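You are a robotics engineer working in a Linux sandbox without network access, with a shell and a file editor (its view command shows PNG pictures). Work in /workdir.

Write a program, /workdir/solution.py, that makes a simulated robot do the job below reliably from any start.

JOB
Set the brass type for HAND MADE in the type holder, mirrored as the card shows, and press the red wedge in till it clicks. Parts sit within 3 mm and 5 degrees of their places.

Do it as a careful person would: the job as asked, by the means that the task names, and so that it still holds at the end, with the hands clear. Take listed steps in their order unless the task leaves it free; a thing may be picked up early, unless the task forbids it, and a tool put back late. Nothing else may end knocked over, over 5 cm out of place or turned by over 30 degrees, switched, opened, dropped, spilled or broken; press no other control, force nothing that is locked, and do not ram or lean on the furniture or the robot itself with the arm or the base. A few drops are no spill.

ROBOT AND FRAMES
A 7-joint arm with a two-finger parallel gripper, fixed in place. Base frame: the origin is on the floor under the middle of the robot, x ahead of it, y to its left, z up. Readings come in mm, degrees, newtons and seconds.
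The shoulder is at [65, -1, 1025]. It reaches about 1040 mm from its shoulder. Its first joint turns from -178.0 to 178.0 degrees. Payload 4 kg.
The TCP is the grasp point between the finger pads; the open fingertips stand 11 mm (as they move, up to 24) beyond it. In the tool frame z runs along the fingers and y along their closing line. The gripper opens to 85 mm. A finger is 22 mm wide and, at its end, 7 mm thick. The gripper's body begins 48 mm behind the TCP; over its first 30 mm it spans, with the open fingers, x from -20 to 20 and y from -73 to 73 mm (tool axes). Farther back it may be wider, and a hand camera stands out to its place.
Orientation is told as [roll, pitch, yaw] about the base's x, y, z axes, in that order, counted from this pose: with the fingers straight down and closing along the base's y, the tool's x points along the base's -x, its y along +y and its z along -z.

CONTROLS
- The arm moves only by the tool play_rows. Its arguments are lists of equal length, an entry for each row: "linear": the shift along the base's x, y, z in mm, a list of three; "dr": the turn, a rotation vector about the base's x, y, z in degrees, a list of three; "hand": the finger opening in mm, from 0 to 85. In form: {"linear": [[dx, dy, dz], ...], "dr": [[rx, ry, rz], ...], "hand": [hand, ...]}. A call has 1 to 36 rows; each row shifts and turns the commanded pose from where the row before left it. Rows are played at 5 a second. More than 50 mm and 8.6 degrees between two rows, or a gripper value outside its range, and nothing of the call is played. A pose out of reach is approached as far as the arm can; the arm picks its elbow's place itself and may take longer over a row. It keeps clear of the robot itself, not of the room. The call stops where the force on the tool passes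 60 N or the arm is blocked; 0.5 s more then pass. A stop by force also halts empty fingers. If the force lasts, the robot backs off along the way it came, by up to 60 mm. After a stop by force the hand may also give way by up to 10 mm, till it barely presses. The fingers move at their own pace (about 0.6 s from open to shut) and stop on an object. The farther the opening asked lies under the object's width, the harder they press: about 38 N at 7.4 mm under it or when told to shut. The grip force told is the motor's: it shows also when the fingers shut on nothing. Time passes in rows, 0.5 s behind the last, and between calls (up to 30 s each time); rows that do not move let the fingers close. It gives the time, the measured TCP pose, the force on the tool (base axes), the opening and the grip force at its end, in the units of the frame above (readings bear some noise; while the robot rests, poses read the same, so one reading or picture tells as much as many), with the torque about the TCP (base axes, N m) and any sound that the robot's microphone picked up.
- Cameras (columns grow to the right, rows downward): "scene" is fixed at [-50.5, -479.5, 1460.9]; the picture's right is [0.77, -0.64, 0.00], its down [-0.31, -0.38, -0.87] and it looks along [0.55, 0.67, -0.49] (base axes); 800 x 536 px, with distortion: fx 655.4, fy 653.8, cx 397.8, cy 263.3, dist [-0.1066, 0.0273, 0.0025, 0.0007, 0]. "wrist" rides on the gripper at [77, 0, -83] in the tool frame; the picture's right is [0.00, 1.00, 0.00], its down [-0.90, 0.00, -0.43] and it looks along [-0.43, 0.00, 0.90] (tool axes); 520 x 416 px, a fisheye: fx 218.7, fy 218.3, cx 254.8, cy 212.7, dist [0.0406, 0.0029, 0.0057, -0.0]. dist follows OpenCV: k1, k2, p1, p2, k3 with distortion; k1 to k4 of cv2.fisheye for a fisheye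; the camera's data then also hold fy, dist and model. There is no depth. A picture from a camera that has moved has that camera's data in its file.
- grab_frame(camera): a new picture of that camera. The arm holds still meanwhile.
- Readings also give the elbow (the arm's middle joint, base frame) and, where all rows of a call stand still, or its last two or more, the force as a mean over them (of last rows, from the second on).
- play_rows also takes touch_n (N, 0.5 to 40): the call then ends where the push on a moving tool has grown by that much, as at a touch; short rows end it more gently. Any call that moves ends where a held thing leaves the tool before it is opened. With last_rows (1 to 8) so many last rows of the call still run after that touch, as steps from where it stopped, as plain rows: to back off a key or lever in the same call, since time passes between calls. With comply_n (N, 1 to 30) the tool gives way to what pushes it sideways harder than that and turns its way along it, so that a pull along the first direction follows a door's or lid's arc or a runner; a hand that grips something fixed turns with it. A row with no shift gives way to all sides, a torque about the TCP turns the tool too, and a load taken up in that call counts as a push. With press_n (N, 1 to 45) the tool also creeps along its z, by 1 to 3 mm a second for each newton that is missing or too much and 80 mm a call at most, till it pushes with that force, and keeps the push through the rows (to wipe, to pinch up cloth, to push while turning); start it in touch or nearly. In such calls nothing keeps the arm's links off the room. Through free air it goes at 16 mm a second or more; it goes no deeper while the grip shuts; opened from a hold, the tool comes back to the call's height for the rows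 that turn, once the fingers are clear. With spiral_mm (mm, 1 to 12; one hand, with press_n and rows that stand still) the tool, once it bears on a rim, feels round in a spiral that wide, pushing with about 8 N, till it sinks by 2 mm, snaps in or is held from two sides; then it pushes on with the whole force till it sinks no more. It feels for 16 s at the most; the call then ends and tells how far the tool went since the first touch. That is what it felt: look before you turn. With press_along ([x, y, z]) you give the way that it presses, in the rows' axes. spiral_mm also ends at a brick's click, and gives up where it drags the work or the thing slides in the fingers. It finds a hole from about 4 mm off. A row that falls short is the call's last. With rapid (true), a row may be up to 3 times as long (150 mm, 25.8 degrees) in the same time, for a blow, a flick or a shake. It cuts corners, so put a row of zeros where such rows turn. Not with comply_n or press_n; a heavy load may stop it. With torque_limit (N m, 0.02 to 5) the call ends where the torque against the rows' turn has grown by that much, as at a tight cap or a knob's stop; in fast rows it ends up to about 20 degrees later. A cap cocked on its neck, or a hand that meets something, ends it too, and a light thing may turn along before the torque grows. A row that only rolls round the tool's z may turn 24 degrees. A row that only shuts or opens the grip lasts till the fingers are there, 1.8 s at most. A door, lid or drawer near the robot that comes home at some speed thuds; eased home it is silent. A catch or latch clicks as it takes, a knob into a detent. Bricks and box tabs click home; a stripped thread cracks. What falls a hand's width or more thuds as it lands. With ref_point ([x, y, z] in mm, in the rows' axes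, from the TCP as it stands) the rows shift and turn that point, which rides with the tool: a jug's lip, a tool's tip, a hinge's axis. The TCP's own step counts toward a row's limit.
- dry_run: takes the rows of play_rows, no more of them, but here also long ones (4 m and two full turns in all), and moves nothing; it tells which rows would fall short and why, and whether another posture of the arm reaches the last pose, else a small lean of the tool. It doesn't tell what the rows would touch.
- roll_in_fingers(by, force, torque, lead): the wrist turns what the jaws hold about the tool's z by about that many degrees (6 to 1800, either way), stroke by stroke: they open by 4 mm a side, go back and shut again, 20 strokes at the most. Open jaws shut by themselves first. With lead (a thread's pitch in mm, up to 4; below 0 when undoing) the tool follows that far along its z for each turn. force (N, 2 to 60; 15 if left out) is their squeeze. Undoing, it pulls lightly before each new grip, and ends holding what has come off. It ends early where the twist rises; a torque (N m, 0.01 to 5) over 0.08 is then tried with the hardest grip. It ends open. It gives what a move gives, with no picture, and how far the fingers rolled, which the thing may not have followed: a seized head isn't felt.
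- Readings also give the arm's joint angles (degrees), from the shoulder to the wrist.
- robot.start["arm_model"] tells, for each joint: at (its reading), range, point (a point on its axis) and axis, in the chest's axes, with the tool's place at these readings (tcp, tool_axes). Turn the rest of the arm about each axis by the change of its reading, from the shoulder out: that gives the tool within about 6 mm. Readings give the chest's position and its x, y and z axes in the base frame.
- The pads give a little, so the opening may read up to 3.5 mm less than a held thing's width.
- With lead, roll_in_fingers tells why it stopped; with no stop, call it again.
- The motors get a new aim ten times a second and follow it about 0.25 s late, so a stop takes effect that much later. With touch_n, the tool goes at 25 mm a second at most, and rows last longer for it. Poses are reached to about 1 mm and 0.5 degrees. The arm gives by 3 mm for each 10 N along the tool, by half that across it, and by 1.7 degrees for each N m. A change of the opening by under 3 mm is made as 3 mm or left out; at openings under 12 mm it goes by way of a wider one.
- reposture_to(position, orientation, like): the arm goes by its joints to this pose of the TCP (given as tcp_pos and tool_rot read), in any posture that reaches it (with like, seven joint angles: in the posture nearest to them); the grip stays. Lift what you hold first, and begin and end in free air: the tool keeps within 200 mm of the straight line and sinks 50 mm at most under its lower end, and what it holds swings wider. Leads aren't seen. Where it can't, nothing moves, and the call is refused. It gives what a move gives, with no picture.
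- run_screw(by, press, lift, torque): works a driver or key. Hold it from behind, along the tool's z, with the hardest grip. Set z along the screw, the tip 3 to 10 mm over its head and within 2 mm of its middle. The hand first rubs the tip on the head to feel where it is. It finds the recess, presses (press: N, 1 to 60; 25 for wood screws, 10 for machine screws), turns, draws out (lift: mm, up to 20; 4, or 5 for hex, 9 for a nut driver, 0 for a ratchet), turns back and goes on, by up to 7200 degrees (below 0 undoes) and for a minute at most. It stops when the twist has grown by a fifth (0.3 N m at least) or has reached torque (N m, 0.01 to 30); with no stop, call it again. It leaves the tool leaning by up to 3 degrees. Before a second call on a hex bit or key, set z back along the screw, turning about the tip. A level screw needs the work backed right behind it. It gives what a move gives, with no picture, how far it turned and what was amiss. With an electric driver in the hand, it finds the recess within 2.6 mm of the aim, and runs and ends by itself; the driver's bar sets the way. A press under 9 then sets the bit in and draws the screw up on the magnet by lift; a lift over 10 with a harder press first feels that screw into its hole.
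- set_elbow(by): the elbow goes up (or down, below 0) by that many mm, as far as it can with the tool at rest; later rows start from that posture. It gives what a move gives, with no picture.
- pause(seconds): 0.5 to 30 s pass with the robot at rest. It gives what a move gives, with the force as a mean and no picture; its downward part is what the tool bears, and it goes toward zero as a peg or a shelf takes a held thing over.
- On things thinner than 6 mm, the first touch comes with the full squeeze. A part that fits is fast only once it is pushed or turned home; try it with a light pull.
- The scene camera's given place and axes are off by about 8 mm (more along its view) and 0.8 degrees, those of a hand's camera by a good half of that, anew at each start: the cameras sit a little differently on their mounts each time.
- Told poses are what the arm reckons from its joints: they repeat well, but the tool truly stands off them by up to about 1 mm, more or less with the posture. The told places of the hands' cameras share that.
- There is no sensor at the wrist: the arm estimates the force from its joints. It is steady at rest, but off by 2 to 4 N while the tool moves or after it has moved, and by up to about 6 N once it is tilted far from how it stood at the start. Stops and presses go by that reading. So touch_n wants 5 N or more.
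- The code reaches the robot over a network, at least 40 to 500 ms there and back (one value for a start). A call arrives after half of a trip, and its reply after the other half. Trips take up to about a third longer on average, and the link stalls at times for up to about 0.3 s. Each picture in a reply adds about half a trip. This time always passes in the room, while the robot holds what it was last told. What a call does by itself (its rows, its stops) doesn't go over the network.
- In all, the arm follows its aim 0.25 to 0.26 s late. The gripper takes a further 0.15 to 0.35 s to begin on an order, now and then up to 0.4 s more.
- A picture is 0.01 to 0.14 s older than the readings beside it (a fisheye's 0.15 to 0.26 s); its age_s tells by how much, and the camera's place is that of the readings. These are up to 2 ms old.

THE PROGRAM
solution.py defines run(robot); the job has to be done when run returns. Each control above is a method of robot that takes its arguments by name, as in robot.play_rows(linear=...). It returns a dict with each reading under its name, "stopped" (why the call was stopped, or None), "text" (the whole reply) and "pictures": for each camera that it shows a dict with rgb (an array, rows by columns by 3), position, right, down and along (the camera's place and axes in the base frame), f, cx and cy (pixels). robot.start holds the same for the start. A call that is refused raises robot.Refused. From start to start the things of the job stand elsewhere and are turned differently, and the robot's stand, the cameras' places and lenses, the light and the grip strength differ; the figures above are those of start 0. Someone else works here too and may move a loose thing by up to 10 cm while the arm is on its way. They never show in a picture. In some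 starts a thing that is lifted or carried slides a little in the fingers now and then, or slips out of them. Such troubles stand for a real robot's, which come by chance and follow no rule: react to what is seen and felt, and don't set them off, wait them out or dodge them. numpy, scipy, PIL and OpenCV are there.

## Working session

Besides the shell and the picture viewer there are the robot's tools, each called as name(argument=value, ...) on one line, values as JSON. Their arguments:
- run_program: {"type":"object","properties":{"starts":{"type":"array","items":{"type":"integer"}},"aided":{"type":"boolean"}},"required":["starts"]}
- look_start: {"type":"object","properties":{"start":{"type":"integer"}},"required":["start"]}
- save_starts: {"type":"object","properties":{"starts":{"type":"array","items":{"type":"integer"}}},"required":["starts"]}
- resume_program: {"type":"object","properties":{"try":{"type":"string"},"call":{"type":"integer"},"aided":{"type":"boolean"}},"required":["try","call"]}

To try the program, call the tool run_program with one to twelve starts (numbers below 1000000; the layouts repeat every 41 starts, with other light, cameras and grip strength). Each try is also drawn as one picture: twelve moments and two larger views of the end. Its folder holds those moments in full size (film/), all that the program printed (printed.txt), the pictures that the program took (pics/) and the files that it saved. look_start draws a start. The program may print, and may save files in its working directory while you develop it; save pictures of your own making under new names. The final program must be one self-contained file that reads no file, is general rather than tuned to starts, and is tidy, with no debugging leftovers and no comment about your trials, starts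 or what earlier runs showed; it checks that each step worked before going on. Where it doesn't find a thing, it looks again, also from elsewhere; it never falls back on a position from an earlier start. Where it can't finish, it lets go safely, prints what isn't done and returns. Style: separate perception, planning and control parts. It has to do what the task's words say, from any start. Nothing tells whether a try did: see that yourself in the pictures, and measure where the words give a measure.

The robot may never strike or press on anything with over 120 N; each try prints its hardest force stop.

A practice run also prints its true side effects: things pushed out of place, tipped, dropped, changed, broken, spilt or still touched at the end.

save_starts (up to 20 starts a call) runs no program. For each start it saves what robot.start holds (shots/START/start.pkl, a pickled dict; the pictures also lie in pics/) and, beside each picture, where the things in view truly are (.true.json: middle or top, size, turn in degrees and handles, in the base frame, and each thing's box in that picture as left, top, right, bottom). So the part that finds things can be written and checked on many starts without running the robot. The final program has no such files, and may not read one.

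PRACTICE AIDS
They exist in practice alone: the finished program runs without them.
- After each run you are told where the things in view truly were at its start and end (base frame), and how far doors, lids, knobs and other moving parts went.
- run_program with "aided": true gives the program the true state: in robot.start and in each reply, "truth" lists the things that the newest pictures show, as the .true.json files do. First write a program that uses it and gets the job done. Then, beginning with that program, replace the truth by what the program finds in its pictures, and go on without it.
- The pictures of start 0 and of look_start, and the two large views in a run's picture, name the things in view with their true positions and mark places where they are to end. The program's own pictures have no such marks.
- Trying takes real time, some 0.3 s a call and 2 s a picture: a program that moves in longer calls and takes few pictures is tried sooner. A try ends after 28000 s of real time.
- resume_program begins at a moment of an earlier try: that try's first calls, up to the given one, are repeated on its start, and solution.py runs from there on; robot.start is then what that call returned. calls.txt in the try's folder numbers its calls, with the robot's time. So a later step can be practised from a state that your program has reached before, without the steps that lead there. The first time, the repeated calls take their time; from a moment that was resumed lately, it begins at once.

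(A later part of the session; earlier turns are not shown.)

run_program(starts=[188,189,191,193,205,218])

```text
start 188: the program ran to its end; ended at 1335 s after 703 calls; force stops 0; side effects: none; picture: runs/035_start188/film.png
truly, at the start (base frame, mm): type holder middle [391.0, 5.0, 903.0], turned -81.0 degrees; letter h type block middle [493.0, 323.0, 902.0], turned -99.0 degrees; letter a type block middle [460.0, 440.0, 902.0], turned 82.0 degrees; letter n type block middle [559.0, 364.0, 902.0], turned -106.0 degrees; letter d type block middle [427.0, 281.0, 902.0], turned -100.0 degrees; blank type block middle [515.0, 428.0, 900.0], turned -97.0 degrees; letter m type block middle [537.0, 258.0, 902.0], turned -105.0 degrees; letter a type block middle [504.0, 375.0, 902.0], turned -98.0 degrees; letter d type block middle [570.0, 417.0, 902.0], turned 75.0 degrees; letter e type block middle [438.0, 334.0, 902.0], turned -14.0 degrees; locking wedge middle [331.0, 336.0, 893.0], turned -48.0 degrees; setting card middle [581.0, -20.0, 945.0], turned -89.0 degrees; letter l type block middle [482.0, 270.0, 902.0], turned 80.0 degrees; letter k type block middle [548.0, 311.0, 902.0], turned -98.0 degrees; type tray middle [498.0, 349.0, 889.0], turned -102.0 degrees; letter t type block middle [449.0, 387.0, 902.0], turned -105.0 degrees
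truly, at the end (base frame, mm): type holder middle [391.0, 5.0, 903.0], turned -81.0 degrees; letter h type block middle [393.0, -9.0, 923.0], turned -81.0 degrees; letter a type block middle [379.0, 80.0, 923.0], turned -81.0 degrees; letter n type block middle [388.0, 21.0, 923.0], turned -81.0 degrees; letter d type block middle [386.0, 36.0, 923.0], turned -81.0 degrees; blank type block middle [383.0, 49.0, 921.0], turned -81.0 degrees; letter m type block middle [381.0, 63.0, 923.0], turned -81.0 degrees; letter a type block middle [390.0, 6.0, 923.0], turned -81.0 degrees; letter d type block middle [376.0, 95.0, 923.0], turned -81.0 degrees; letter e type block middle [373.0, 119.0, 917.0], turned 99.0 degrees; locking wedge middle [331.0, 336.0, 893.0], turned -48.0 degrees; letter l type block middle [482.0, 270.0, 902.0], turned 80.0 degrees; letter t type block middle [449.0, 387.0, 902.0], turned -105.0 degrees; type tray middle [498.0, 349.0, 889.0], turned -102.0 degrees; letter k type block middle [548.0, 311.0, 902.0], turned -98.0 degrees; setting card middle [581.0, -20.0, 945.0], turned -89.0 degrees
truly, parts that move: gauge lift key slides from 0 (shut) to 16 (open) mm: -0 at the start, -0 to -0 on the way, -0 at the end; burnisher switch turns from 0 (shut) to 50 (open) degrees: -0 at the start, -0 to -0 on the way, -0 at the end; burnishing wheel turns from 0 (shut) to 360 (open) degrees: 0 at the start, 0 to 0 on the way, 0 at the end; hot stamping press ram slides from 0 (shut) to 65 (open) mm: -0 at the start, -0 to -0 on the way, -0 at the end; gauge foot slides from 0 (shut) to 16 (open) mm: -0 at the start, -0 to -0 on the way, -0 at the end; hot stamping press lever turns from 0 (shut) to 90 (open) degrees: -0 at the start, -0 to -0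 on the way, -0 at the end
Setback: the letter E doesn't sit in its place.
Setback: there is no way to take the letter E.
Setback: there is no way to take the letter E.
Setback: there is no way to take the letter E.
Setback: there is no way to take the letter E.
Setback: there is no way to take the letter E.
Setback: there is no way to take the letter E.
Setback: there is no way to take the letter E.
Setback: there is no way to take the letter E.
Setback: there is no way to take the letter E.
Setback: there is no way to take the letter E.
Setback: there is no way to take the letter E.
Setback: there is no way to take the letter E.
Setback: there is no way to take the letter E.
Not finished: of 'HAND MADE', 'HAND MAD' is set; the wedge is not locked.

start 189: the program ran to its end; ended at 485 s after 278 calls; force stops 0; side effects: none; picture: runs/035_start189/film.png
truly, at the start (base frame, mm): type holder middle [480.0, 303.0, 903.0], turned -73.0 degrees; letter h type block middle [260.0, 575.0, 902.0], turned -33.0 degrees; letter a type block middle [139.0, 593.0, 902.0], turned 148.0 degrees; letter n type block middle [248.0, 652.0, 902.0], turned -40.0 degrees; letter d type block middle [271.0, 498.0, 902.0], turned -34.0 degrees; blank type block middle [172.0, 638.0, 900.0], turned -31.0 degrees; letter m type block middle [336.0, 589.0, 902.0], turned -39.0 degrees; letter a type block middle [216.0, 607.0, 902.0], turned -32.0 degrees; letter d type block middle [205.0, 684.0, 902.0], turned 141.0 degrees; letter e type block middle [227.0, 530.0, 902.0], turned 52.0 degrees; locking wedge middle [348.0, 455.0, 893.0], turned 130.0 degrees; letter t type block middle [183.0, 561.0, 902.0], turned -39.0 degrees; type tray middle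 [238.0, 591.0, 889.0], turned -36.0 degrees; letter l type block middle [304.0, 544.0, 902.0], turned 146.0 degrees; letter k type block middle [292.0, 621.0, 902.0], turned -32.0 degrees
truly, at the end (base frame, mm): type holder middle [480.0, 303.0, 903.0], turned -73.0 degrees; letter h type block middle [484.0, 289.0, 923.0], turned -73.0 degrees; letter a type block middle [479.0, 304.0, 923.0], turned -73.0 degrees; letter n type block middle [475.0, 319.0, 923.0], turned 107.0 degrees; letter d type block middle [471.0, 333.0, 923.0], turned -73.0 degrees; blank type block middle [467.0, 346.0, 921.0], turned -73.0 degrees; letter m type block middle [463.0, 360.0, 923.0], turned -73.0 degrees; letter a type block middle [458.0, 376.0, 923.0], turned -73.0 degrees; letter d type block middle [453.0, 391.0, 923.0], turned -73.0 degrees; letter e type block middle [450.0, 404.0, 923.0], turned -74.0 degrees; locking wedge middle [445.0, 420.0, 927.0], turned -73.0 degrees; letter l type block middle [304.0, 544.0, 902.0], turned 146.0 degrees; letter t type block middle [183.0, 561.0, 902.0], turned -39.0 degrees; type tray middle [238.0, 591.0, 889.0], turned -36.0 degrees; letter k type block middle [292.0, 621.0, 902.0], turned -32.0 degrees; setting card middle [604.0, 437.0, 945.0], turned -46.0 degrees
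truly, parts that move: gauge lift key slides from 0 (shut) to 16 (open) mm: -0 at the start, -0 to -0 on the way, -0 at the end; burnisher switch turns from 0 (shut) to 50 (open) degrees: -0 at the start, -0 to -0 on the way, -0 at the end; gauge foot slides from 0 (shut) to 16 (open) mm: -0 at the start, -0 to -0 on the way, -0 at the end; top drawer slides from 0 (shut) to 475 (open) mm: 0 at the start, 0 to 0 on the way, 0 at the end
Setback: the letter D isn't where it was.
The type is set and the wedge has clicked in.

start 191: the program ran to its end; ended at 655 s after 406 calls; force stops 0; side effects: none; picture: runs/035_start191/film.png
truly, at the start (base frame, mm): type holder middle [585.0, 275.0, 903.0], turned -43.0 degrees; letter h type block middle [368.0, 495.0, 902.0], turned -40.0 degrees; letter a type block middle [251.0, 528.0, 902.0], turned 141.0 degrees; letter n type block middle [367.0, 572.0, 902.0], turned -47.0 degrees; letter d type block middle [369.0, 417.0, 902.0], turned -41.0 degrees; blank type block middle [289.0, 569.0, 900.0], turned -38.0 degrees; letter m type block middle [446.0, 499.0, 902.0], turned -46.0 degrees; letter a type block middle [328.0, 532.0, 902.0], turned -39.0 degrees; letter d type block middle [327.0, 609.0, 902.0], turned 134.0 degrees; letter e type block middle [330.0, 454.0, 902.0], turned 45.0 degrees; locking wedge middle [463.0, 258.0, 893.0], turned -79.0 degrees; letter t type block middle [290.0, 491.0, 902.0], turned -46.0 degrees; letter l type block middle [407.0, 458.0, 902.0], turned 139.0 degrees; type tray middle [348.0, 513.0, 889.0], turned -43.0 degrees; letter k type block middle [406.0, 536.0, 902.0], turned -39.0 degrees
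truly, at the end (base frame, mm): type holder middle [585.0, 275.0, 903.0], turned -43.0 degrees; letter h type block middle [595.0, 265.0, 923.0], turned -43.0 degrees; letter a type block middle [584.0, 276.0, 923.0], turned -43.0 degrees; letter n type block middle [573.0, 286.0, 923.0], turned -43.0 degrees; letter d type block middle [562.0, 297.0, 923.0], turned -43.0 degrees; blank type block middle [552.0, 305.0, 921.0], turned -43.0 degrees; letter m type block middle [542.0, 315.0, 923.0], turned -43.0 degrees; letter a type block middle [529.0, 327.0, 923.0], turned -43.0 degrees; letter d type block middle [518.0, 338.0, 923.0], turned -43.0 degrees; letter e type block middle [508.0, 347.0, 923.0], turned -44.0 degrees; locking wedge middle [496.0, 358.0, 927.0], turned -43.0 degrees; letter l type block middle [408.0, 458.0, 902.0], turned 139.0 degrees; setting card middle [670.0, 359.0, 945.0], turned -46.0 degrees; letter t type block middle [290.0, 491.0, 902.0], turned -46.0 degrees; type tray middle [348.0, 513.0, 889.0], turned -43.0 degrees; letter k type block middle [406.0, 536.0, 902.0], turned -39.0 degrees
truly, parts that move: gauge lift key slides from 0 (shut) to 16 (open) mm: -0 at the start, -0 to -0 on the way, -0 at the end; burnisher switch turns from 0 (shut) to 50 (open) degrees: -0 at the start, -0 to -0 on the way, -0 at the end; gauge foot slides from 0 (shut) to 16 (open) mm: -0 at the start, -0 to -0 on the way, -0 at the end; burnishing wheel turns from 0 (shut) to 360 (open) degrees: 0 at the start, 0 to 0 on the way, 0 at the end
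Setback: the arm stopped in row 8: the held thing left the tool; the commanded pose is now the measured one.
Setback: the arm stopped in row 4: the held thing left the tool; the commanded pose is now the measured one.
Setback: the fingers met something on their way to the blank.
Setback: the arm stopped in row 5: the held thing left the tool; the commanded pose is now the measured one.
The type is set and the wedge has clicked in.

start 193: the program ran to its end; ended at 414 s after 230 calls; force stops 0; side effects: none; picture: runs/035_start193/film.png
truly, at the start (base frame, mm): type holder middle [442.0, 247.0, 903.0], turned -55.0 degrees; letter h type block middle [188.0, 526.0, 902.0], turned -50.0 degrees; letter a type block middle [78.0, 579.0, 902.0], turned 131.0 degrees; letter n type block middle [200.0, 603.0, 902.0], turned -57.0 degrees; letter d type block middle [176.0, 449.0, 902.0], turned -51.0 degrees; blank type block middle [123.0, 612.0, 900.0], turned -48.0 degrees; letter m type block middle [265.0, 517.0, 902.0], turned -56.0 degrees; letter a type block middle [156.0, 569.0, 902.0], turned -49.0 degrees; letter d type block middle [168.0, 646.0, 902.0], turned 124.0 degrees; letter e type block middle [144.0, 492.0, 902.0], turned 35.0 degrees; locking wedge middle [314.0, 231.0, 893.0], turned -154.0 degrees; letter t type block middle [111.0, 535.0, 902.0], turned -56.0 degrees; letter l type block middle [221.0, 483.0, 902.0], turned 129.0 degrees; type tray middle [172.0, 548.0, 889.0], turned -53.0 degrees; letter k type block middle [233.0, 560.0, 902.0], turned -49.0 degrees
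truly, at the end (base frame, mm): type holder middle [442.0, 247.0, 903.0], turned -55.0 degrees; letter h type block middle [450.0, 236.0, 923.0], turned -55.0 degrees; letter a type block middle [398.0, 310.0, 923.0], turned -55.0 degrees; letter n type block middle [432.0, 261.0, 923.0], turned -55.0 degrees; letter d type block middle [423.0, 273.0, 923.0], turned -55.0 degrees; blank type block middle [416.0, 284.0, 921.0], turned -55.0 degrees; letter m type block middle [408.0, 296.0, 923.0], turned -55.0 degrees; letter a type block middle [441.0, 248.0, 923.0], turned -55.0 degrees; letter d type block middle [389.0, 323.0, 923.0], turned -55.0 degrees; letter e type block middle [381.0, 334.0, 923.0], turned -55.0 degrees; locking wedge middle [372.0, 347.0, 927.0], turned 125.0 degrees; letter l type block middle [221.0, 483.0, 902.0], turned 129.0 degrees; setting card middle [521.0, 361.0, 945.0], turned -42.0 degrees; letter k type block middle [233.0, 560.0, 902.0], turned -49.0 degrees; type tray middle [172.0, 548.0, 889.0], turned -53.0 degrees; letter t type block middle [111.0, 535.0, 902.0], turned -56.0 degrees
truly, parts that move: gauge lift key slides from 0 (shut) to 16 (open) mm: -0 at the start, -0 to -0 on the way, -0 at the end; burnisher switch turns from 0 (shut) to 50 (open) degrees: -0 at the start, -0 to -0 on the way, -0 at the end; burnishing wheel turns from 0 (shut) to 360 (open) degrees: 0 at the start, 0 to 0 on the way, 0 at the end; gauge foot slides from 0 (shut) to 16 (open) mm: -0 at the start, -0 to -0 on the way, -0 at the end
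The type is set and the wedge has clicked in.

start 205: the program ran to its end; ended at 474 s after 238 calls; force stops 0; side effects: none; picture: runs/035_start205/film.png
truly, at the start (base frame, mm): type holder middle [422.0, -24.0, 903.0], turned -79.0 degrees; letter h type block middle [437.0, 316.0, 902.0], turned -87.0 degrees; letter a type block middle [380.0, 424.0, 902.0], turned 94.0 degrees; letter n type block middle [493.0, 371.0, 902.0], turned -94.0 degrees; letter d type block middle [382.0, 262.0, 902.0], turned -88.0 degrees; blank type block middle [436.0, 424.0, 900.0], turned -85.0 degrees; letter m type block middle [494.0, 263.0, 902.0], turned -93.0 degrees; letter a type block middle [437.0, 370.0, 902.0], turned -86.0 degrees; letter d type block middle [492.0, 425.0, 902.0], turned 87.0 degrees; letter e type block middle [381.0, 316.0, 902.0], turned -2.0 degrees; locking wedge middle [447.0, 180.0, 893.0], turned -42.0 degrees; setting card middle [586.0, -10.0, 945.0], turned -89.0 degrees; letter l type block middle [438.0, 262.0, 902.0], turned 92.0 degrees; luggage tag blank middle [685.0, 130.0, 887.0], turned 2.0 degrees; letter k type block middle [493.0, 317.0, 902.0], turned -86.0 degrees; type tray middle [437.0, 343.0, 889.0], turned -90.0 degrees
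truly, at the end (base frame, mm): type holder middle [422.0, -25.0, 903.0], turned -79.0 degrees; letter h type block middle [425.0, -39.0, 923.0], turned -79.0 degrees; letter a type block middle [407.0, 50.0, 923.0], turned -79.0 degrees; letter n type block middle [418.0, -8.0, 923.0], turned -79.0 degrees; letter d type block middle [416.0, 7.0, 923.0], turned -79.0 degrees; blank type block middle [414.0, 19.0, 921.0], turned -79.0 degrees; letter m type block middle [411.0, 34.0, 923.0], turned -79.0 degrees; letter a type block middle [421.0, -23.0, 923.0], turned -79.0 degrees; letter d type block middle [405.0, 66.0, 923.0], turned -80.0 degrees; letter e type block middle [402.0, 80.0, 923.0], turned -79.0 degrees; locking wedge middle [399.0, 95.0, 927.0], turned -79.0 degrees; setting card middle [586.0, -10.0, 945.0], turned -89.0 degrees; letter l type block middle [438.0, 262.0, 902.0], turned 92.0 degrees; letter k type block middle [493.0, 317.0, 902.0], turned -86.0 degrees; type tray middle [437.0, 343.0, 889.0], turned -90.0 degrees; letter t type block middle [381.0, 370.0, 902.0], turned -93.0 degrees
truly, parts that move: gauge lift key slides from 0 (shut) to 16 (open) mm: -0 at the start, -0 to -0 on the way, -0 at the end; burnisher switch turns from 0 (shut) to 50 (open) degrees: -0 at the start, -0 to -0 on the way, -0 at the end; burnishing wheel turns from 0 (shut) to 360 (open) degrees: 0 at the start, 0 to 0 on the way, 0 at the end; gauge foot slides from 0 (shut) to 16 (open) mm: -0 at the start, -0 to -0 on the way, -0 at the end
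The type is set and the wedge has clicked in.

start 218: the program ran to its end; ended at 417 s after 246 calls; force stops 0; side effects: none; picture: runs/035_start218/film.png
truly, at the start (base frame, mm): type holder middle [530.0, 261.0, 903.0], turned -52.0 degrees; letter h type block middle [291.0, 504.0, 902.0], turned -30.0 degrees; letter a type block middle [170.0, 516.0, 902.0], turned 151.0 degrees; letter n type block middle [277.0, 580.0, 902.0], turned -37.0 degrees; letter d type block middle [306.0, 427.0, 902.0], turned -31.0 degrees; blank type block middle [201.0, 563.0, 900.0], turned -28.0 degrees; letter m type block middle [367.0, 521.0, 902.0], turned -36.0 degrees; letter a type block middle [246.0, 533.0, 902.0], turned -29.0 degrees; letter d type block middle [231.0, 610.0, 902.0], turned 144.0 degrees; letter e type block middle [261.0, 457.0, 902.0], turned 55.0 degrees; locking wedge middle [364.0, 308.0, 893.0], turned 123.0 degrees; setting card middle [599.0, 358.0, 945.0], turned -45.0 degrees; letter l type block middle [336.0, 474.0, 902.0], turned 149.0 degrees; letter t type block middle [215.0, 486.0, 902.0], turned -36.0 degrees; type tray middle [269.0, 518.0, 889.0], turned -33.0 degrees; letter k type block middle [322.0, 551.0, 902.0], turned -29.0 degrees
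truly, at the end (base frame, mm): type holder middle [473.0, 268.0, 903.0], turned -58.0 degrees; letter h type block middle [481.0, 256.0, 923.0], turned -58.0 degrees; letter a type block middle [472.0, 268.0, 923.0], turned -58.0 degrees; letter n type block middle [464.0, 282.0, 923.0], turned -57.0 degrees; letter d type block middle [456.0, 294.0, 923.0], turned -57.0 degrees; blank type block middle [449.0, 305.0, 921.0], turned -57.0 degrees; letter m type block middle [441.0, 317.0, 923.0], turned -57.0 degrees; letter a type block middle [432.0, 332.0, 923.0], turned -57.0 degrees; letter d type block middle [423.0, 345.0, 923.0], turned -57.0 degrees; letter e type block middle [416.0, 357.0, 923.0], turned -58.0 degrees; locking wedge middle [408.0, 370.0, 927.0], turned -57.0 degrees; letter l type block middle [336.0, 474.0, 902.0], turned 149.0 degrees; letter t type block middle [215.0, 486.0, 902.0], turned -36.0 degrees; type tray middle [269.0, 518.0, 889.0], turned -33.0 degrees; letter k type block middle [322.0, 551.0, 902.0], turned -29.0 degrees; setting card middle [599.0, 358.0, 945.0], turned -45.0 degrees
truly, parts that move: gauge lift key slides from 0 (shut) to 16 (open) mm: -0 at the start, -0 to -0 on the way, -0 at the end; burnisher switch turns from 0 (shut) to 50 (open) degrees: -0 at the start, -0 to -0 on the way, -0 at the end; gauge foot slides from 0 (shut) to 16 (open) mm: -0 at the start, -0 to -0 on the way, -0 at the end
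Setback: the holder wasn't found.
The type is set and the wedge has clicked in.
```

View /workdir/runs/035_start188/film.png

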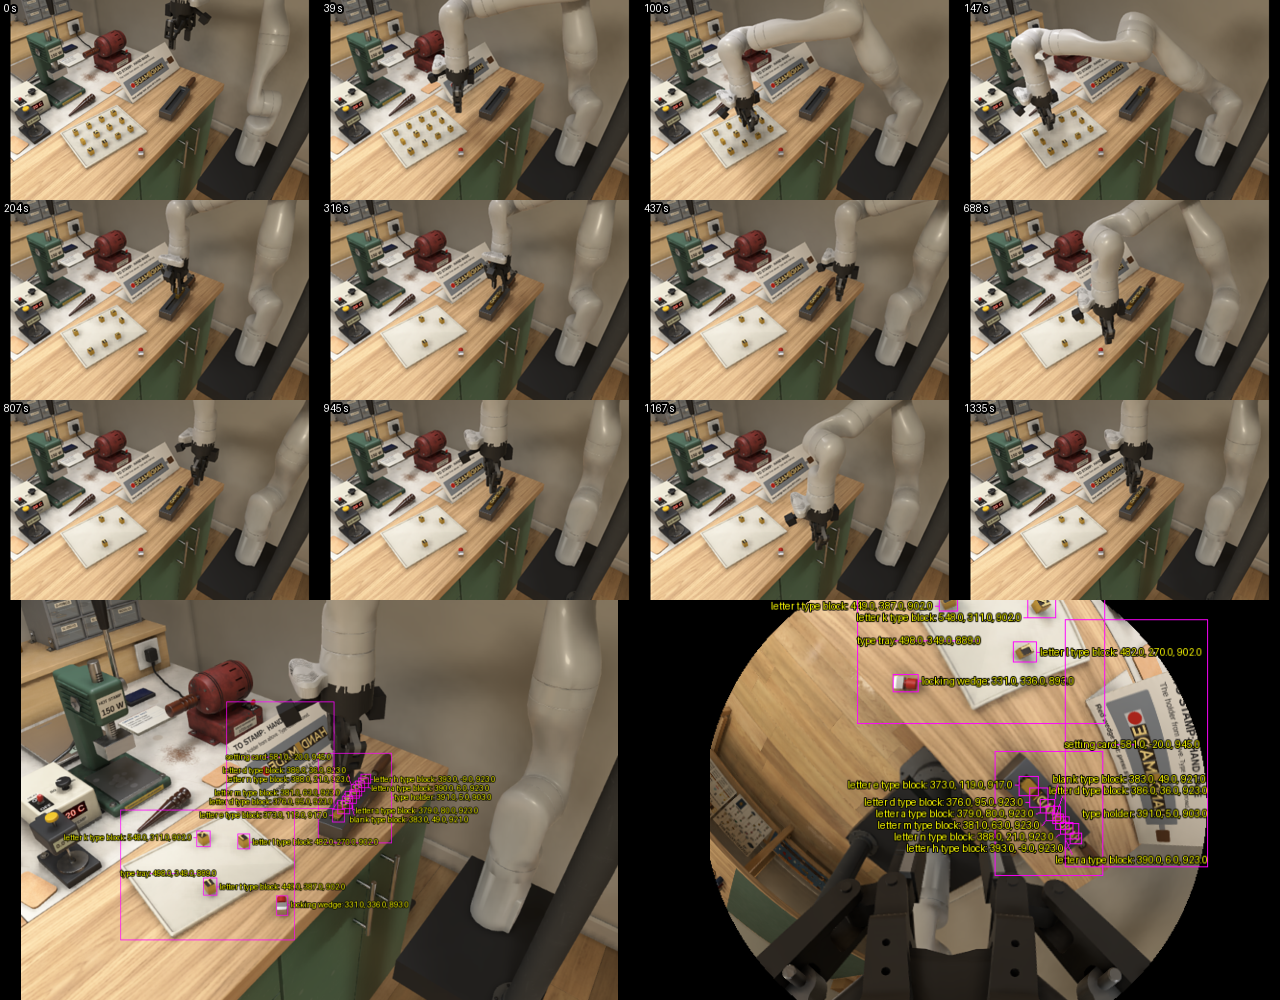

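```bash
cd /workdir && ls runs/035_start188 && cat runs/035_start188/printed.txt | head -30 && sed -n 185,275p runs/035_start188/calls.txt | cut -c1-220
```

```text
calls.txt
film
film.png
pics
printed.txt
solution.py
Setback: the letter E doesn't sit in its place.
Setback: there is no way to take the letter E.
Setback: there is no way to take the letter E.
Setback: there is no way to take the letter E.
Setback: there is no way to take the letter E.
Setback: there is no way to take the letter E.
Setback: there is no way to take the letter E.
Setback: there is no way to take the letter E.
Setback: there is no way to take the letter E.
Setback: there is no way to take the letter E.
Setback: there is no way to take the letter E.
Setback: there is no way to take the letter E.
Setback: there is no way to take the letter E.
Setback: there is no way to take the letter E.
Not finished: of 'HAND MADE', 'HAND MAD' is set; the wedge is not locked.
185 333.9 s grab_frame
186 336.2 s play_rows
187 336.4 s grab_frame
188 338.8 s play_rows
189 339.0 s grab_frame
190 344.9 s play_rows
191 345.1 s grab_frame
192 347.1 s play_rows
193 347.3 s grab_frame
194 349.1 s play_rows
195 349.3 s grab_frame
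196 352.0 s play_rows
197 352.2 s grab_frame
198 354.2 s play_rows
199 354.4 s grab_frame
200 358.0 s play_rows
201 358.2 s grab_frame
202 360.2 s play_rows
203 360.4 s grab_frame
204 362.4 s play_rows
205 362.6 s grab_frame
206 370.1 s play_rows
207 370.3 s grab_frame
208 372.7 s play_rows
209 372.9 s grab_frame
210 385.5 s play_rows
211 385.7 s grab_frame
212 387.7 s play_rows
213 387.9 s grab_frame
214 389.8 s play_rows
215 390.0 s grab_frame
216 392.8 s play_rows
217 394.9 s play_rows
218 397.2 s reposture_to
219 402.6 s play_rows
220 402.8 s grab_frame
221 405.4 s play_rows
222 405.5 s grab_frame
223 408.1 s play_rows
224 408.3 s grab_frame
225 410.9 s play_rows
226 411.1 s grab_frame
227 413.6 s play_rows
228 413.9 s grab_frame
229 419.8 s play_rows
230 419.9 s grab_frame
231 422.0 s play_rows
232 422.2 s grab_frame
233 424.0 s play_rows
234 424.2 s grab_frame
235 426.9 s play_rows
236 427.1 s grab_frame
237 429.0 s play_rows
238 429.2 s grab_frame
239 432.8 s play_rows
240 433.0 s grab_frame
241 434.9 s play_rows
242 435.1 s grab_frame
243 437.1 s play_rows
244 437.3 s grab_frame
245 444.5 s play_rows
246 444.7 s grab_frame
247 447.0 s play_rows
248 447.2 s grab_frame
249 459.2 s play_rows
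250 459.4 s grab_frame
251 461.4 s play_rows
252 461.6 s grab_frame
253 463.6 s play_rows
254 463.7 s grab_frame
255 466.5 s play_rows
256 468.5 s play_rows
257 471.8 s reposture_to
258 477.3 s play_rows
259 477.5 s grab_frame
260 479.9 s play_rows
261 480.1 s grab_frame
262 482.5 s play_rows
263 482.6 s grab_frame
264 485.0 s play_rows
265 485.2 s grab_frame
266 487.6 s play_rows
267 487.8 s grab_frame
268 493.6 s play_rows
269 493.7 s grab_frame
270 495.8 s play_rows
271 496.0 s grab_frame
272 497.8 s play_rows
273 497.9 s grab_frame
274 500.6 s play_rows
275 500.8 s grab_frame
```

```bash
cd /workdir && wc -l src/*.py && cat src/g_job.py
```

```text
  154 src/a_parts.py
   44 src/a_robot.py
  691 src/b_view.py
   94 src/d_scene.py
  367 src/e_plan.py
   97 src/f_arm.py
  395 src/g_job.py
 1842 total


# ============================================================================
# The job
# ============================================================================

class Typesetter:
    """The steps of the job, each with its check, and the way back from a failed one."""
    MOST_SETBACKS, MOST_MOVES = 14, 60
    GOOD_FIT, FAIR_FIT = 0.71, 0.5

    def __init__(self, robot):
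        self.arm = Arm(robot)
        self.bench = self.scene = None
        self.taken_from = None          # the tool's pose when it took what it holds
        self.depth_readings = []        # the grip's readings across blocks
        self.blocked = []               # poses of the hand that came to nothing
        self.moves, self.calibrated, self.locked = 0, False, False

    def run(self):
        for setbacks in range(self.MOST_SETBACKS):
            try:
                survey = self.survey(setbacks)
                if not self.calibrated:
                    self.calibrate(survey)
                self.take_stock(survey)
                while len(self.scene.row) < len(TEXT):
                    self.advance(TEXT[len(self.scene.row)])
                while not self.wedge_in_slot():
                    self.advance(WEDGE)
                self.press_wedge()
                self.check_result()
                print("The type is set and the wedge has clicked in.")
                break
            except Exception as trouble:    # a failed check, or a picture that can't be made sense of
                print(f"Setback: {trouble}.")
                self.let_go()
        else:
            done = TEXT[:len(self.scene.row)] if self.scene else ""
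            print(f"Not finished: of '{TEXT}', '{done}' is set; the wedge is {'' if self.locked else 'not '}locked.")
        with suppress(Trouble):
            self.rise()

    # ------------------------------------------------------------ getting about

    def travel(self, tool, hand=None):
        """Up to the cruising height, across, and down to a pose."""
        way = [self.arm.aim, tool]
        if self.bench is not None:
            way = [raised(pose, self.bench) for pose in way]
        if self.scene:
            way[1:1] = detour(*way, self.scene)
        if way[0].p[2] > self.arm.aim.p[2] + 5 and hand is not None and hand != self.arm.hand:
            self.arm.go(way[0])
        self.arm.go(*way, tool, hand=hand)

    def rise(self):
        """Straight up, then to where the hand is well clear of everything."""
        if self.bench is not None:
            radius = np.clip(apart(self.arm.aim.p, SHOULDER), 400, 480)
            self.travel(viewpoint(at_height(SHOULDER + radius * heading(azimuth(self.arm.aim.p)), self.bench + 310),
                                  tool_yaw(self.arm.aim)))

    def look_from(self, point, height=175.0, yaw=None):
        """A picture from a height over the bench; from higher or nearer if the card or the arm's reach asks for it."""
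        tools = [viewpoint(at_height(point - nearer * heading(azimuth(point)), self.bench + z), yaw)
                 for nearer in (0, 40, 80) for z in np.arange(height, 320, 20)]
        tools = [tool for tool in tools if stretch(tool) < WRIST_REACH] or tools
        clear = (tool for tool in tools if not self.scene or clutter_room(tool, self.scene) > 0)
        self.travel(next(clear, tools[-1]), AJAR)
        return self.arm.look()

    def let_go(self):
        """Puts back what the hand holds and opens it."""
        with suppress(Trouble):
            if self.arm.holding:
                self.travel(self.taken_from.shifted(25 * UP))
                self.arm.feel(self.taken_from.shifted(-6 * UP), 7.0, 2.0)
        with suppress(Trouble):
            self.arm.grip(max(self.arm.hand, AJAR))

    # ------------------------------------------------------------ finding things

    def survey(self, attempt):
        """Pictures of the whole work place; each attempt takes them from other places."""
        radius, offset = 530 + (0, -40, 40)[attempt % 3], (0, 7)[attempt % 2]
        self.rise()
        self.arm.untwist()
        views = []
        for angle in np.arange(86, 0, -21) + offset:
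            eye = at_height(SHOULDER + radius * heading(angle), SURVEY_HEIGHT)
            self.travel(viewpoint(eye, angle - 90, 8), OPEN)
            views.append(self.arm.look())
        return views

    def find_tray(self, survey):
        """The clearest pale rectangle of the tray's size that has brass on it."""
        spots = [spot for view in survey for spot in colour_spots(view, self.bench + 15, brass)]
        for tray in Chart(survey, self.bench + TRAY_FLOOR).plates(TRAY_LENGTH, TRAY_WIDTH):
            if in_work_area(tray.p) and sum(on_tray(tray, spot) for spot in spots) >= 3:
                return tray
        raise Trouble("the tray wasn't found")

    def find_holder(self, chart, tray):
        """Takes a closer look at each grey bar of the holder's size, from over the card's height."""
        guesses = chart.plates(HOLDER_LENGTH, HOLDER_WIDTH)
        if self.scene:
            guesses.insert(1, self.scene.holder)
        for guess in guesses:
            if in_work_area(guess.p) and not on_tray(tray, guess.p):
                guess = Pose(at_height(guess.p, self.bench + HOLDER_HEIGHT), guess.R)
                view = self.look_from(guess.p, 250, across(guess))
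                holder = fit_holder(view, guess, 14.0)
                if holder:
                    return toward_handle(view, holder)
        raise Trouble("the holder wasn't found")

    def calibrate(self, survey):
        """Finds how the camera sits on the hand, from the letters on the tray, and the bench's height."""
        self.bench = bench_height(survey)
        tray = self.find_tray(survey)
        views = self.look_around(tray)
        sightings = letter_sightings(views, tray)
        if len(sightings) < 20:
            raise Trouble("too few letters were read on the tray")
        mount, face_z, errors = calibrate_mount(views, sightings, tray.p[2] + FACE_HEIGHT)
        if np.percentile(errors, 75) > 0.7 or np.linalg.norm(mount.p) > 25:
            raise Trouble("the pictures of the tray don't agree")
        self.arm.mount, self.bench = mount, face_z - FACE_HEIGHT - TRAY_FLOOR
        for view in survey:
            view.seat(mount)
        rise = self.touch_holder(self.find_holder(Chart(survey, self.bench + 20), tray))
        self.arm.mount, _, _ = calibrate_mount(views, sightings, face_z + rise, z_known=True)
        self.bench += rise
        self.calibrated = True

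    def look_around(self, tray):
        """Pictures of the tray with the hand turned several ways; the way down to it is felt."""
        stations = ((120, 0, 185), (60, -45, 225), (0, -70, 195), (0, 70, 225), (-60, 45, 190), (-120, 0, 200))
        tools = [viewpoint(at_height(tray.out([along, 0, 0]), self.bench + height), azimuth(tray.p) + 180 + side)
                 for side, along, height in stations]
        above = viewpoint(at_height(tray.p, SURVEY_HEIGHT), tool_yaw(tools[0]))
        self.arm.go(above, hand=OPEN)
        if self.arm.feel(tools[0], 12.0, 8.0) > 5.0:
            self.arm.go(above)
            raise Trouble("the bench is higher than it looked")
        views = []
        for tool in tools:
            self.arm.go(tool)
            views.append(self.arm.look())
        return views

    def touch_holder(self, holder):
        """By how much the holder's top is felt higher than it was seen."""
        tools = [holder @ tool_at([0, 0, fingertip(AJAR)], yaw) for yaw in (0, 180)]
        tool = min(tools, key=lambda tool: abs(wrist_turn(tool)))
        self.travel(tool.shifted(32 * UP), AJAR)
        self.arm.feel(tool.shifted(-28 * UP), 8.0, 2.0)
        before = self.arm.pose.p[2]
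        self.arm.push(-4 * UP)
        rise = self.arm.pose.p[2] - tool.p[2]
        if before - self.arm.pose.p[2] > 2.5 or abs(rise) > 22:
            raise Trouble("the holder wasn't felt where it was seen")
        return rise

    def take_stock(self, survey):
        """Finds the tray, the holder, the row in it and all loose parts afresh."""
        for view in survey:
            view.seat(self.arm.mount)
        chart, tray = Chart(survey, self.bench + 20), self.find_tray(survey)
        holder = self.find_holder(chart, tray)
        self.scene = scene = Scene(self.bench, Ground(chart, tray, holder), tray, holder, [], [], self.blocked)
        close_views = self.read_holder()
        doubtful = self.read_tray() + scene.spots_on_holder(close_views, brass, 8)
        astray = [spot for view in survey for spot in colour_spots(view, self.bench + 10, brass, 42.0)
                  if scene.over_tray(spot) < 15 and not scene.over_holder(spot, 15)]
        knobs = scene.spots_on_holder(close_views, red, 15)
        knobs += [spot for view in survey for spot in colour_spots(view, self.bench + 10, red, 42.0)]
        self.look_into(doubtful, lambda: (scene.wanting() or [BLANK])[0], 6)
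        self.look_into(astray, lambda: (scene.wanting() or [None])[0], 6)
        self.look_into(knobs, lambda: None if any(part.kind == WEDGE for part in scene.loose) else WEDGE, 4)

    def read_tray(self):
        """Notes the blocks that stand on the tray; returns the spots of brass that aren't read as such."""
        scene, doubtful = self.scene, []
        views = [self.look_from(scene.tray.out([x, 0, 0]), 190) for x in (-55, 55)]
        for view in views:
            for spot in colour_spots(view, self.bench + 15, brass, 40.0):
                if scene.over_tray(spot) > 5 and not scene.knows(spot):
                    near = showing(views, spot) or [view]
                    block = read_block(near, scene.spot_under(spot))
                    lettered = block.kind != BLANK and pattern_at(near, block, BODY_HEIGHT) > LEAST_PATTERN
                    if (lettered and block.score > self.GOOD_FIT) or (block.kind == BLANK and block.score > 0.85):
                        scene.loose.append(block)
                    else:
                        doubtful.append(spot)
        return doubtful

    def read_holder(self):
        """Reads the row in the slot; returns the pictures."""
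        scene = self.scene
        views = [self.look_from(scene.holder.out([x, 0, 0]), yaw=across(scene.holder)) for x in (40, -40)]
        for view in views:
            holder = fit_holder(view, scene.holder)
            if holder is None:
                raise Trouble("the holder isn't where it was")
            scene.holder = holder
        scene.row = read_row(views, scene.holder)
        return views

    def look_into(self, spots, wanted, most):
        """Inspects spots that no known part explains, for the kind that wanted() names."""
        visited = []
        for spot in spots:
            new = not self.scene.knows(spot) and all(apart(spot, other) > 25 for other in visited)
            if new and wanted() and len(visited) < most and self.scene.may_be_part(spot):
                visited.append(spot)
                self.inspect(spot, wanted())

    def inspect(self, point, kind):
        """Looks at a place from three sides, at a fallen block also from its ends; notes the part there."""
        scene, outward = self.scene, azimuth(point)
        views = [self.look_from(point + 55 * heading(outward + side), yaw=outward + 180) for side in (0, 120, 240)]
        part = read_loose_part(views, scene, point, kind)
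        if part.score > self.FAIR_FIT and part.kind != WEDGE and not part.upright:
            axis = Pose.level(part.middle, bearing(part.pose.R[:, 2]))
            ends = [self.look_from(axis.out([x, 0, 0]), yaw=across(axis)) for x in (-90, 90)]
            part = read_loose_part(views + showing(ends, part.middle), scene, part.middle, kind)
        least = self.FAIR_FIT if scene.at_tray_or_holder(part.middle) else self.GOOD_FIT
        if part.score < least or scene.knows(part.middle) or not -3 < part.floor - self.bench < 55:
            return None
        scene.loose.append(part)
        return part

    # ------------------------------------------------------------ handling parts

    def advance(self, kind):
        """Makes one move that brings a part of a kind to the slot or nearer to it."""
        part, move = self.choose_move(kind)
        move = self.drag(move) if move.dragged else self.pick(move)
        self.scene.forget(part)
        if move.dragged:
            self.find_again(move)
        elif move.goal:
            self.put_down(move)
            self.find_again(move)
        elif kind == WEDGE and self.arm.opening < np.median(self.depth_readings or [DEPTH]) - 0.55:
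            self.arm.grip(AJAR)     # the pads are on its narrow way, which belongs along the slot
            self.scene.loose.append(replace(move.part, pose=move.part.pose @ Pose.level(np.zeros(3), 90)))
        else:
            self.set_in_slot(move)

    def choose_move(self, kind):
        """The best planned move that the arm can follow, and the part that it takes."""
        self.moves += 1
        if self.locked:
            raise Trouble("the locked row doesn't read as it should")
        if self.moves > self.MOST_MOVES:
            raise Trouble("too many moves have come to nothing")
        for part, move in islice(moves_for(self.scene, kind), 8):
            if self.arm.can_follow(move.way(self.scene)):
                return part, move
        if any(part.kind == kind for part in self.scene.loose):
            raise Trouble(f"there is no way to take the {name_of(kind)}")
        raise Trouble(f"no {name_of(kind)} was found")

    def pick(self, move):
        """Checks that the part is still there, and grips it. Returns the move as it was gripped."""
        self.travel(move.pick.shifted(40 * UP), AJAR)
        view = self.arm.look()
        part = refine([view], move.part)
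        if part.kind == WEDGE and part.upright:
            part = replace(part, pose=Pose(part.pose.p, move.part.pose.R))
        if part.score < self.FAIR_FIT or apart(part.middle, move.part.middle) > 4.0:
            raise Trouble(f"the {part.name} isn't where it was")
        if any(15 < apart(spot, part.middle) < 40 and not self.scene.knows(spot)
               for spot in colour_spots(view, part.floor + 10, brass)):
            raise Trouble(f"something has come to lie beside the {part.name}")
        move = replace(move, part=part)
        self.arm.go(move.pick.shifted(28 * UP))
        short = self.arm.feel(move.pick)
        if short > 6.0:
            self.blocked.append(move.pick)
            raise Trouble(f"the fingers met something on their way to the {part.name}")
        self.arm.grip(SHUT)
        self.taken_from = self.arm.aim
        width = np.ptp(part.corners @ move.pick.R[:, 1])
        if not self.arm.holding:
            self.blocked += [move.pick] if move.goal else []
            raise Trouble(f"the fingers shut without the {part.name}")
        if move.goal is None and abs(self.arm.opening - width) > 1.6:
            raise Trouble(f"the {part.name} wasn't gripped as planned")
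        if move.goal is None and part.kind != WEDGE:
            self.depth_readings.append(self.arm.opening)
        return replace(move, grasp=part.pose.inverse() @ move.pick.shifted(short * UP))

    def put_down(self, move):
        """Sets the held part down by touch."""
        tool = move.drop(self.scene)
        self.travel(tool.shifted(20 * UP))
        short = self.arm.feel(tool.shifted(-9 * UP), 7.0, 2.0)
        if not 2.0 < short < 22.0 or not self.arm.holding:
            raise Trouble(f"the {move.part.name} couldn't be put down")
        self.arm.grip(AJAR)

    def drag(self, move):
        """Bears on a part with the shut fingertips and draws it along."""
        self.travel(move.pick.shifted(20 * UP), SHUT)
        touched = 2.0 < self.arm.feel(move.pick.shifted(-8 * UP), 7.0, 2.0) < 14.0
        if touched:
            self.arm.push(-4 * UP)
            self.arm.push(move.goal.p - move.part.pose.p)
        self.arm.go(raised(self.arm.aim, self.bench))
        if not touched:
            self.blocked.append(move.pick)
            raise Trouble(f"the {move.part.name} wasn't felt under the fingers")
        return move

    def find_again(self, move):
        """Looks how a part rests after a move."""
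        expected = replace(move.part, pose=move.goal)
        self.scene.used_spots.append((expected.kind, expected.middle))
        part = self.inspect(expected.middle, expected.kind)
        if part is None:
            raise Trouble(f"the {expected.name} isn't where it was put")
        if part.kind == WEDGE and part.upright and expected.upright:
            self.scene.loose[-1] = replace(part, pose=Pose(part.pose.p, move.goal.R))

    def check_holder(self, tool):
        """Measures the holder anew from about a pose over it, and if need be from higher up."""
        for lift in (0, 30):
            self.travel(holder_viewpoint(self.scene, tool.shifted(lift * UP)))
            holder = fit_holder(self.arm.look(), self.scene.holder)
            if holder:
                self.scene.move_holder(holder)
                return holder
        raise Trouble("the holder isn't where it was")

    def set_in_slot(self, move):
        """Lowers the held part into the slot, slides it up to the row and checks it there."""
        scene, kind, name = self.scene, move.part.kind, move.part.name
        holder = self.check_holder(raised(move.drop(scene), self.bench))
        spare = max(SLOT_DEPTH + 1.0 - pad_outline(move.grasp)[:, 2].min(), 0.0)
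        for offset in ([0, 0, 0], [-1.2, 0, 0], [0, 1.2, 0], [0, -1.2, 0]):
            tool = move.drop(scene).shifted(holder.R @ offset + spare * UP)
            self.arm.go(raised(self.arm.aim, scene.bench), raised(tool, scene.bench))
            if self.arm.feel(tool, 11.0, 3.0) < 5.0:
                break
        else:
            raise Trouble(f"the {name} doesn't go into the slot")
        if not self.arm.holding:
            raise Trouble(f"the {name} slipped out over the slot")
        place = snug_place(scene, kind)
        if kind != WEDGE:
            way = place.into(self.arm.aim.p)[0] - move.grasp.p[0]
            self.arm.push(holder.R[:, 0] * (2.0 - way) + (self.arm.pose.p[2] - self.arm.aim.p[2]) * UP)
        self.arm.grip(AJAR)
        view = self.look_from(place.p, yaw=tool_yaw(tool))
        found = part_in_slot(view, place, kind)
        if found is None:
            raise Trouble(f"the {name} doesn't sit in its place")
        (scene.loose if kind == WEDGE else scene.row).append(found)

    def wedge_in_slot(self):
        place = snug_place(self.scene, WEDGE)
        return next((part for part in self.scene.loose if part.kind == WEDGE and part.upright
                     and apart(part.pose.p, place.p) < 4.0 and part.floor < place.p[2] + 6.0), None)

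    def press_wedge(self):
        """Presses on the knob with the shut fingers, harder and harder, until the catch is heard."""
        if self.locked:
            return
        holder = self.scene.holder
        top = at_height(self.wedge_in_slot().pose.p, holder.p[2] - SLOT_DEPTH + KNOB_TOP + fingertip(SHUT))
        tool = min((tool_at(top, holder.yaw + yaw) for yaw in (0, 180)), key=lambda tool: abs(wrist_turn(tool) - 60))
        self.travel(tool.shifted(15 * UP), SHUT)
        clicks, rest = self.arm.clicks, self.arm.force[2]
        if self.arm.feel(tool.shifted(-8 * UP), 7.0, 2.0) < 5.0:
            raise Trouble("the wedge wasn't felt under the fingers")
        while self.arm.clicks == clicks and self.arm.force[2] - rest < 50 and self.arm.aim.p[2] > top[2] - 45:
            if self.arm.push(-3 * UP):
                break
        self.locked = self.arm.clicks > clicks or self.arm.pose.p[2] < top[2] + 0.3
        self.arm.go(tool.shifted(15 * UP))
        if not self.locked:
            raise Trouble("the wedge didn't click")

    def check_result(self):
        views = self.read_holder()
        if len(self.scene.row) < len(TEXT) or not part_in_slot(views[-1], snug_place(self.scene, WEDGE), WEDGE):
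            raise Trouble("the last look doesn't show the finished row")


def run(robot):
    Typesetter(robot).run()
```

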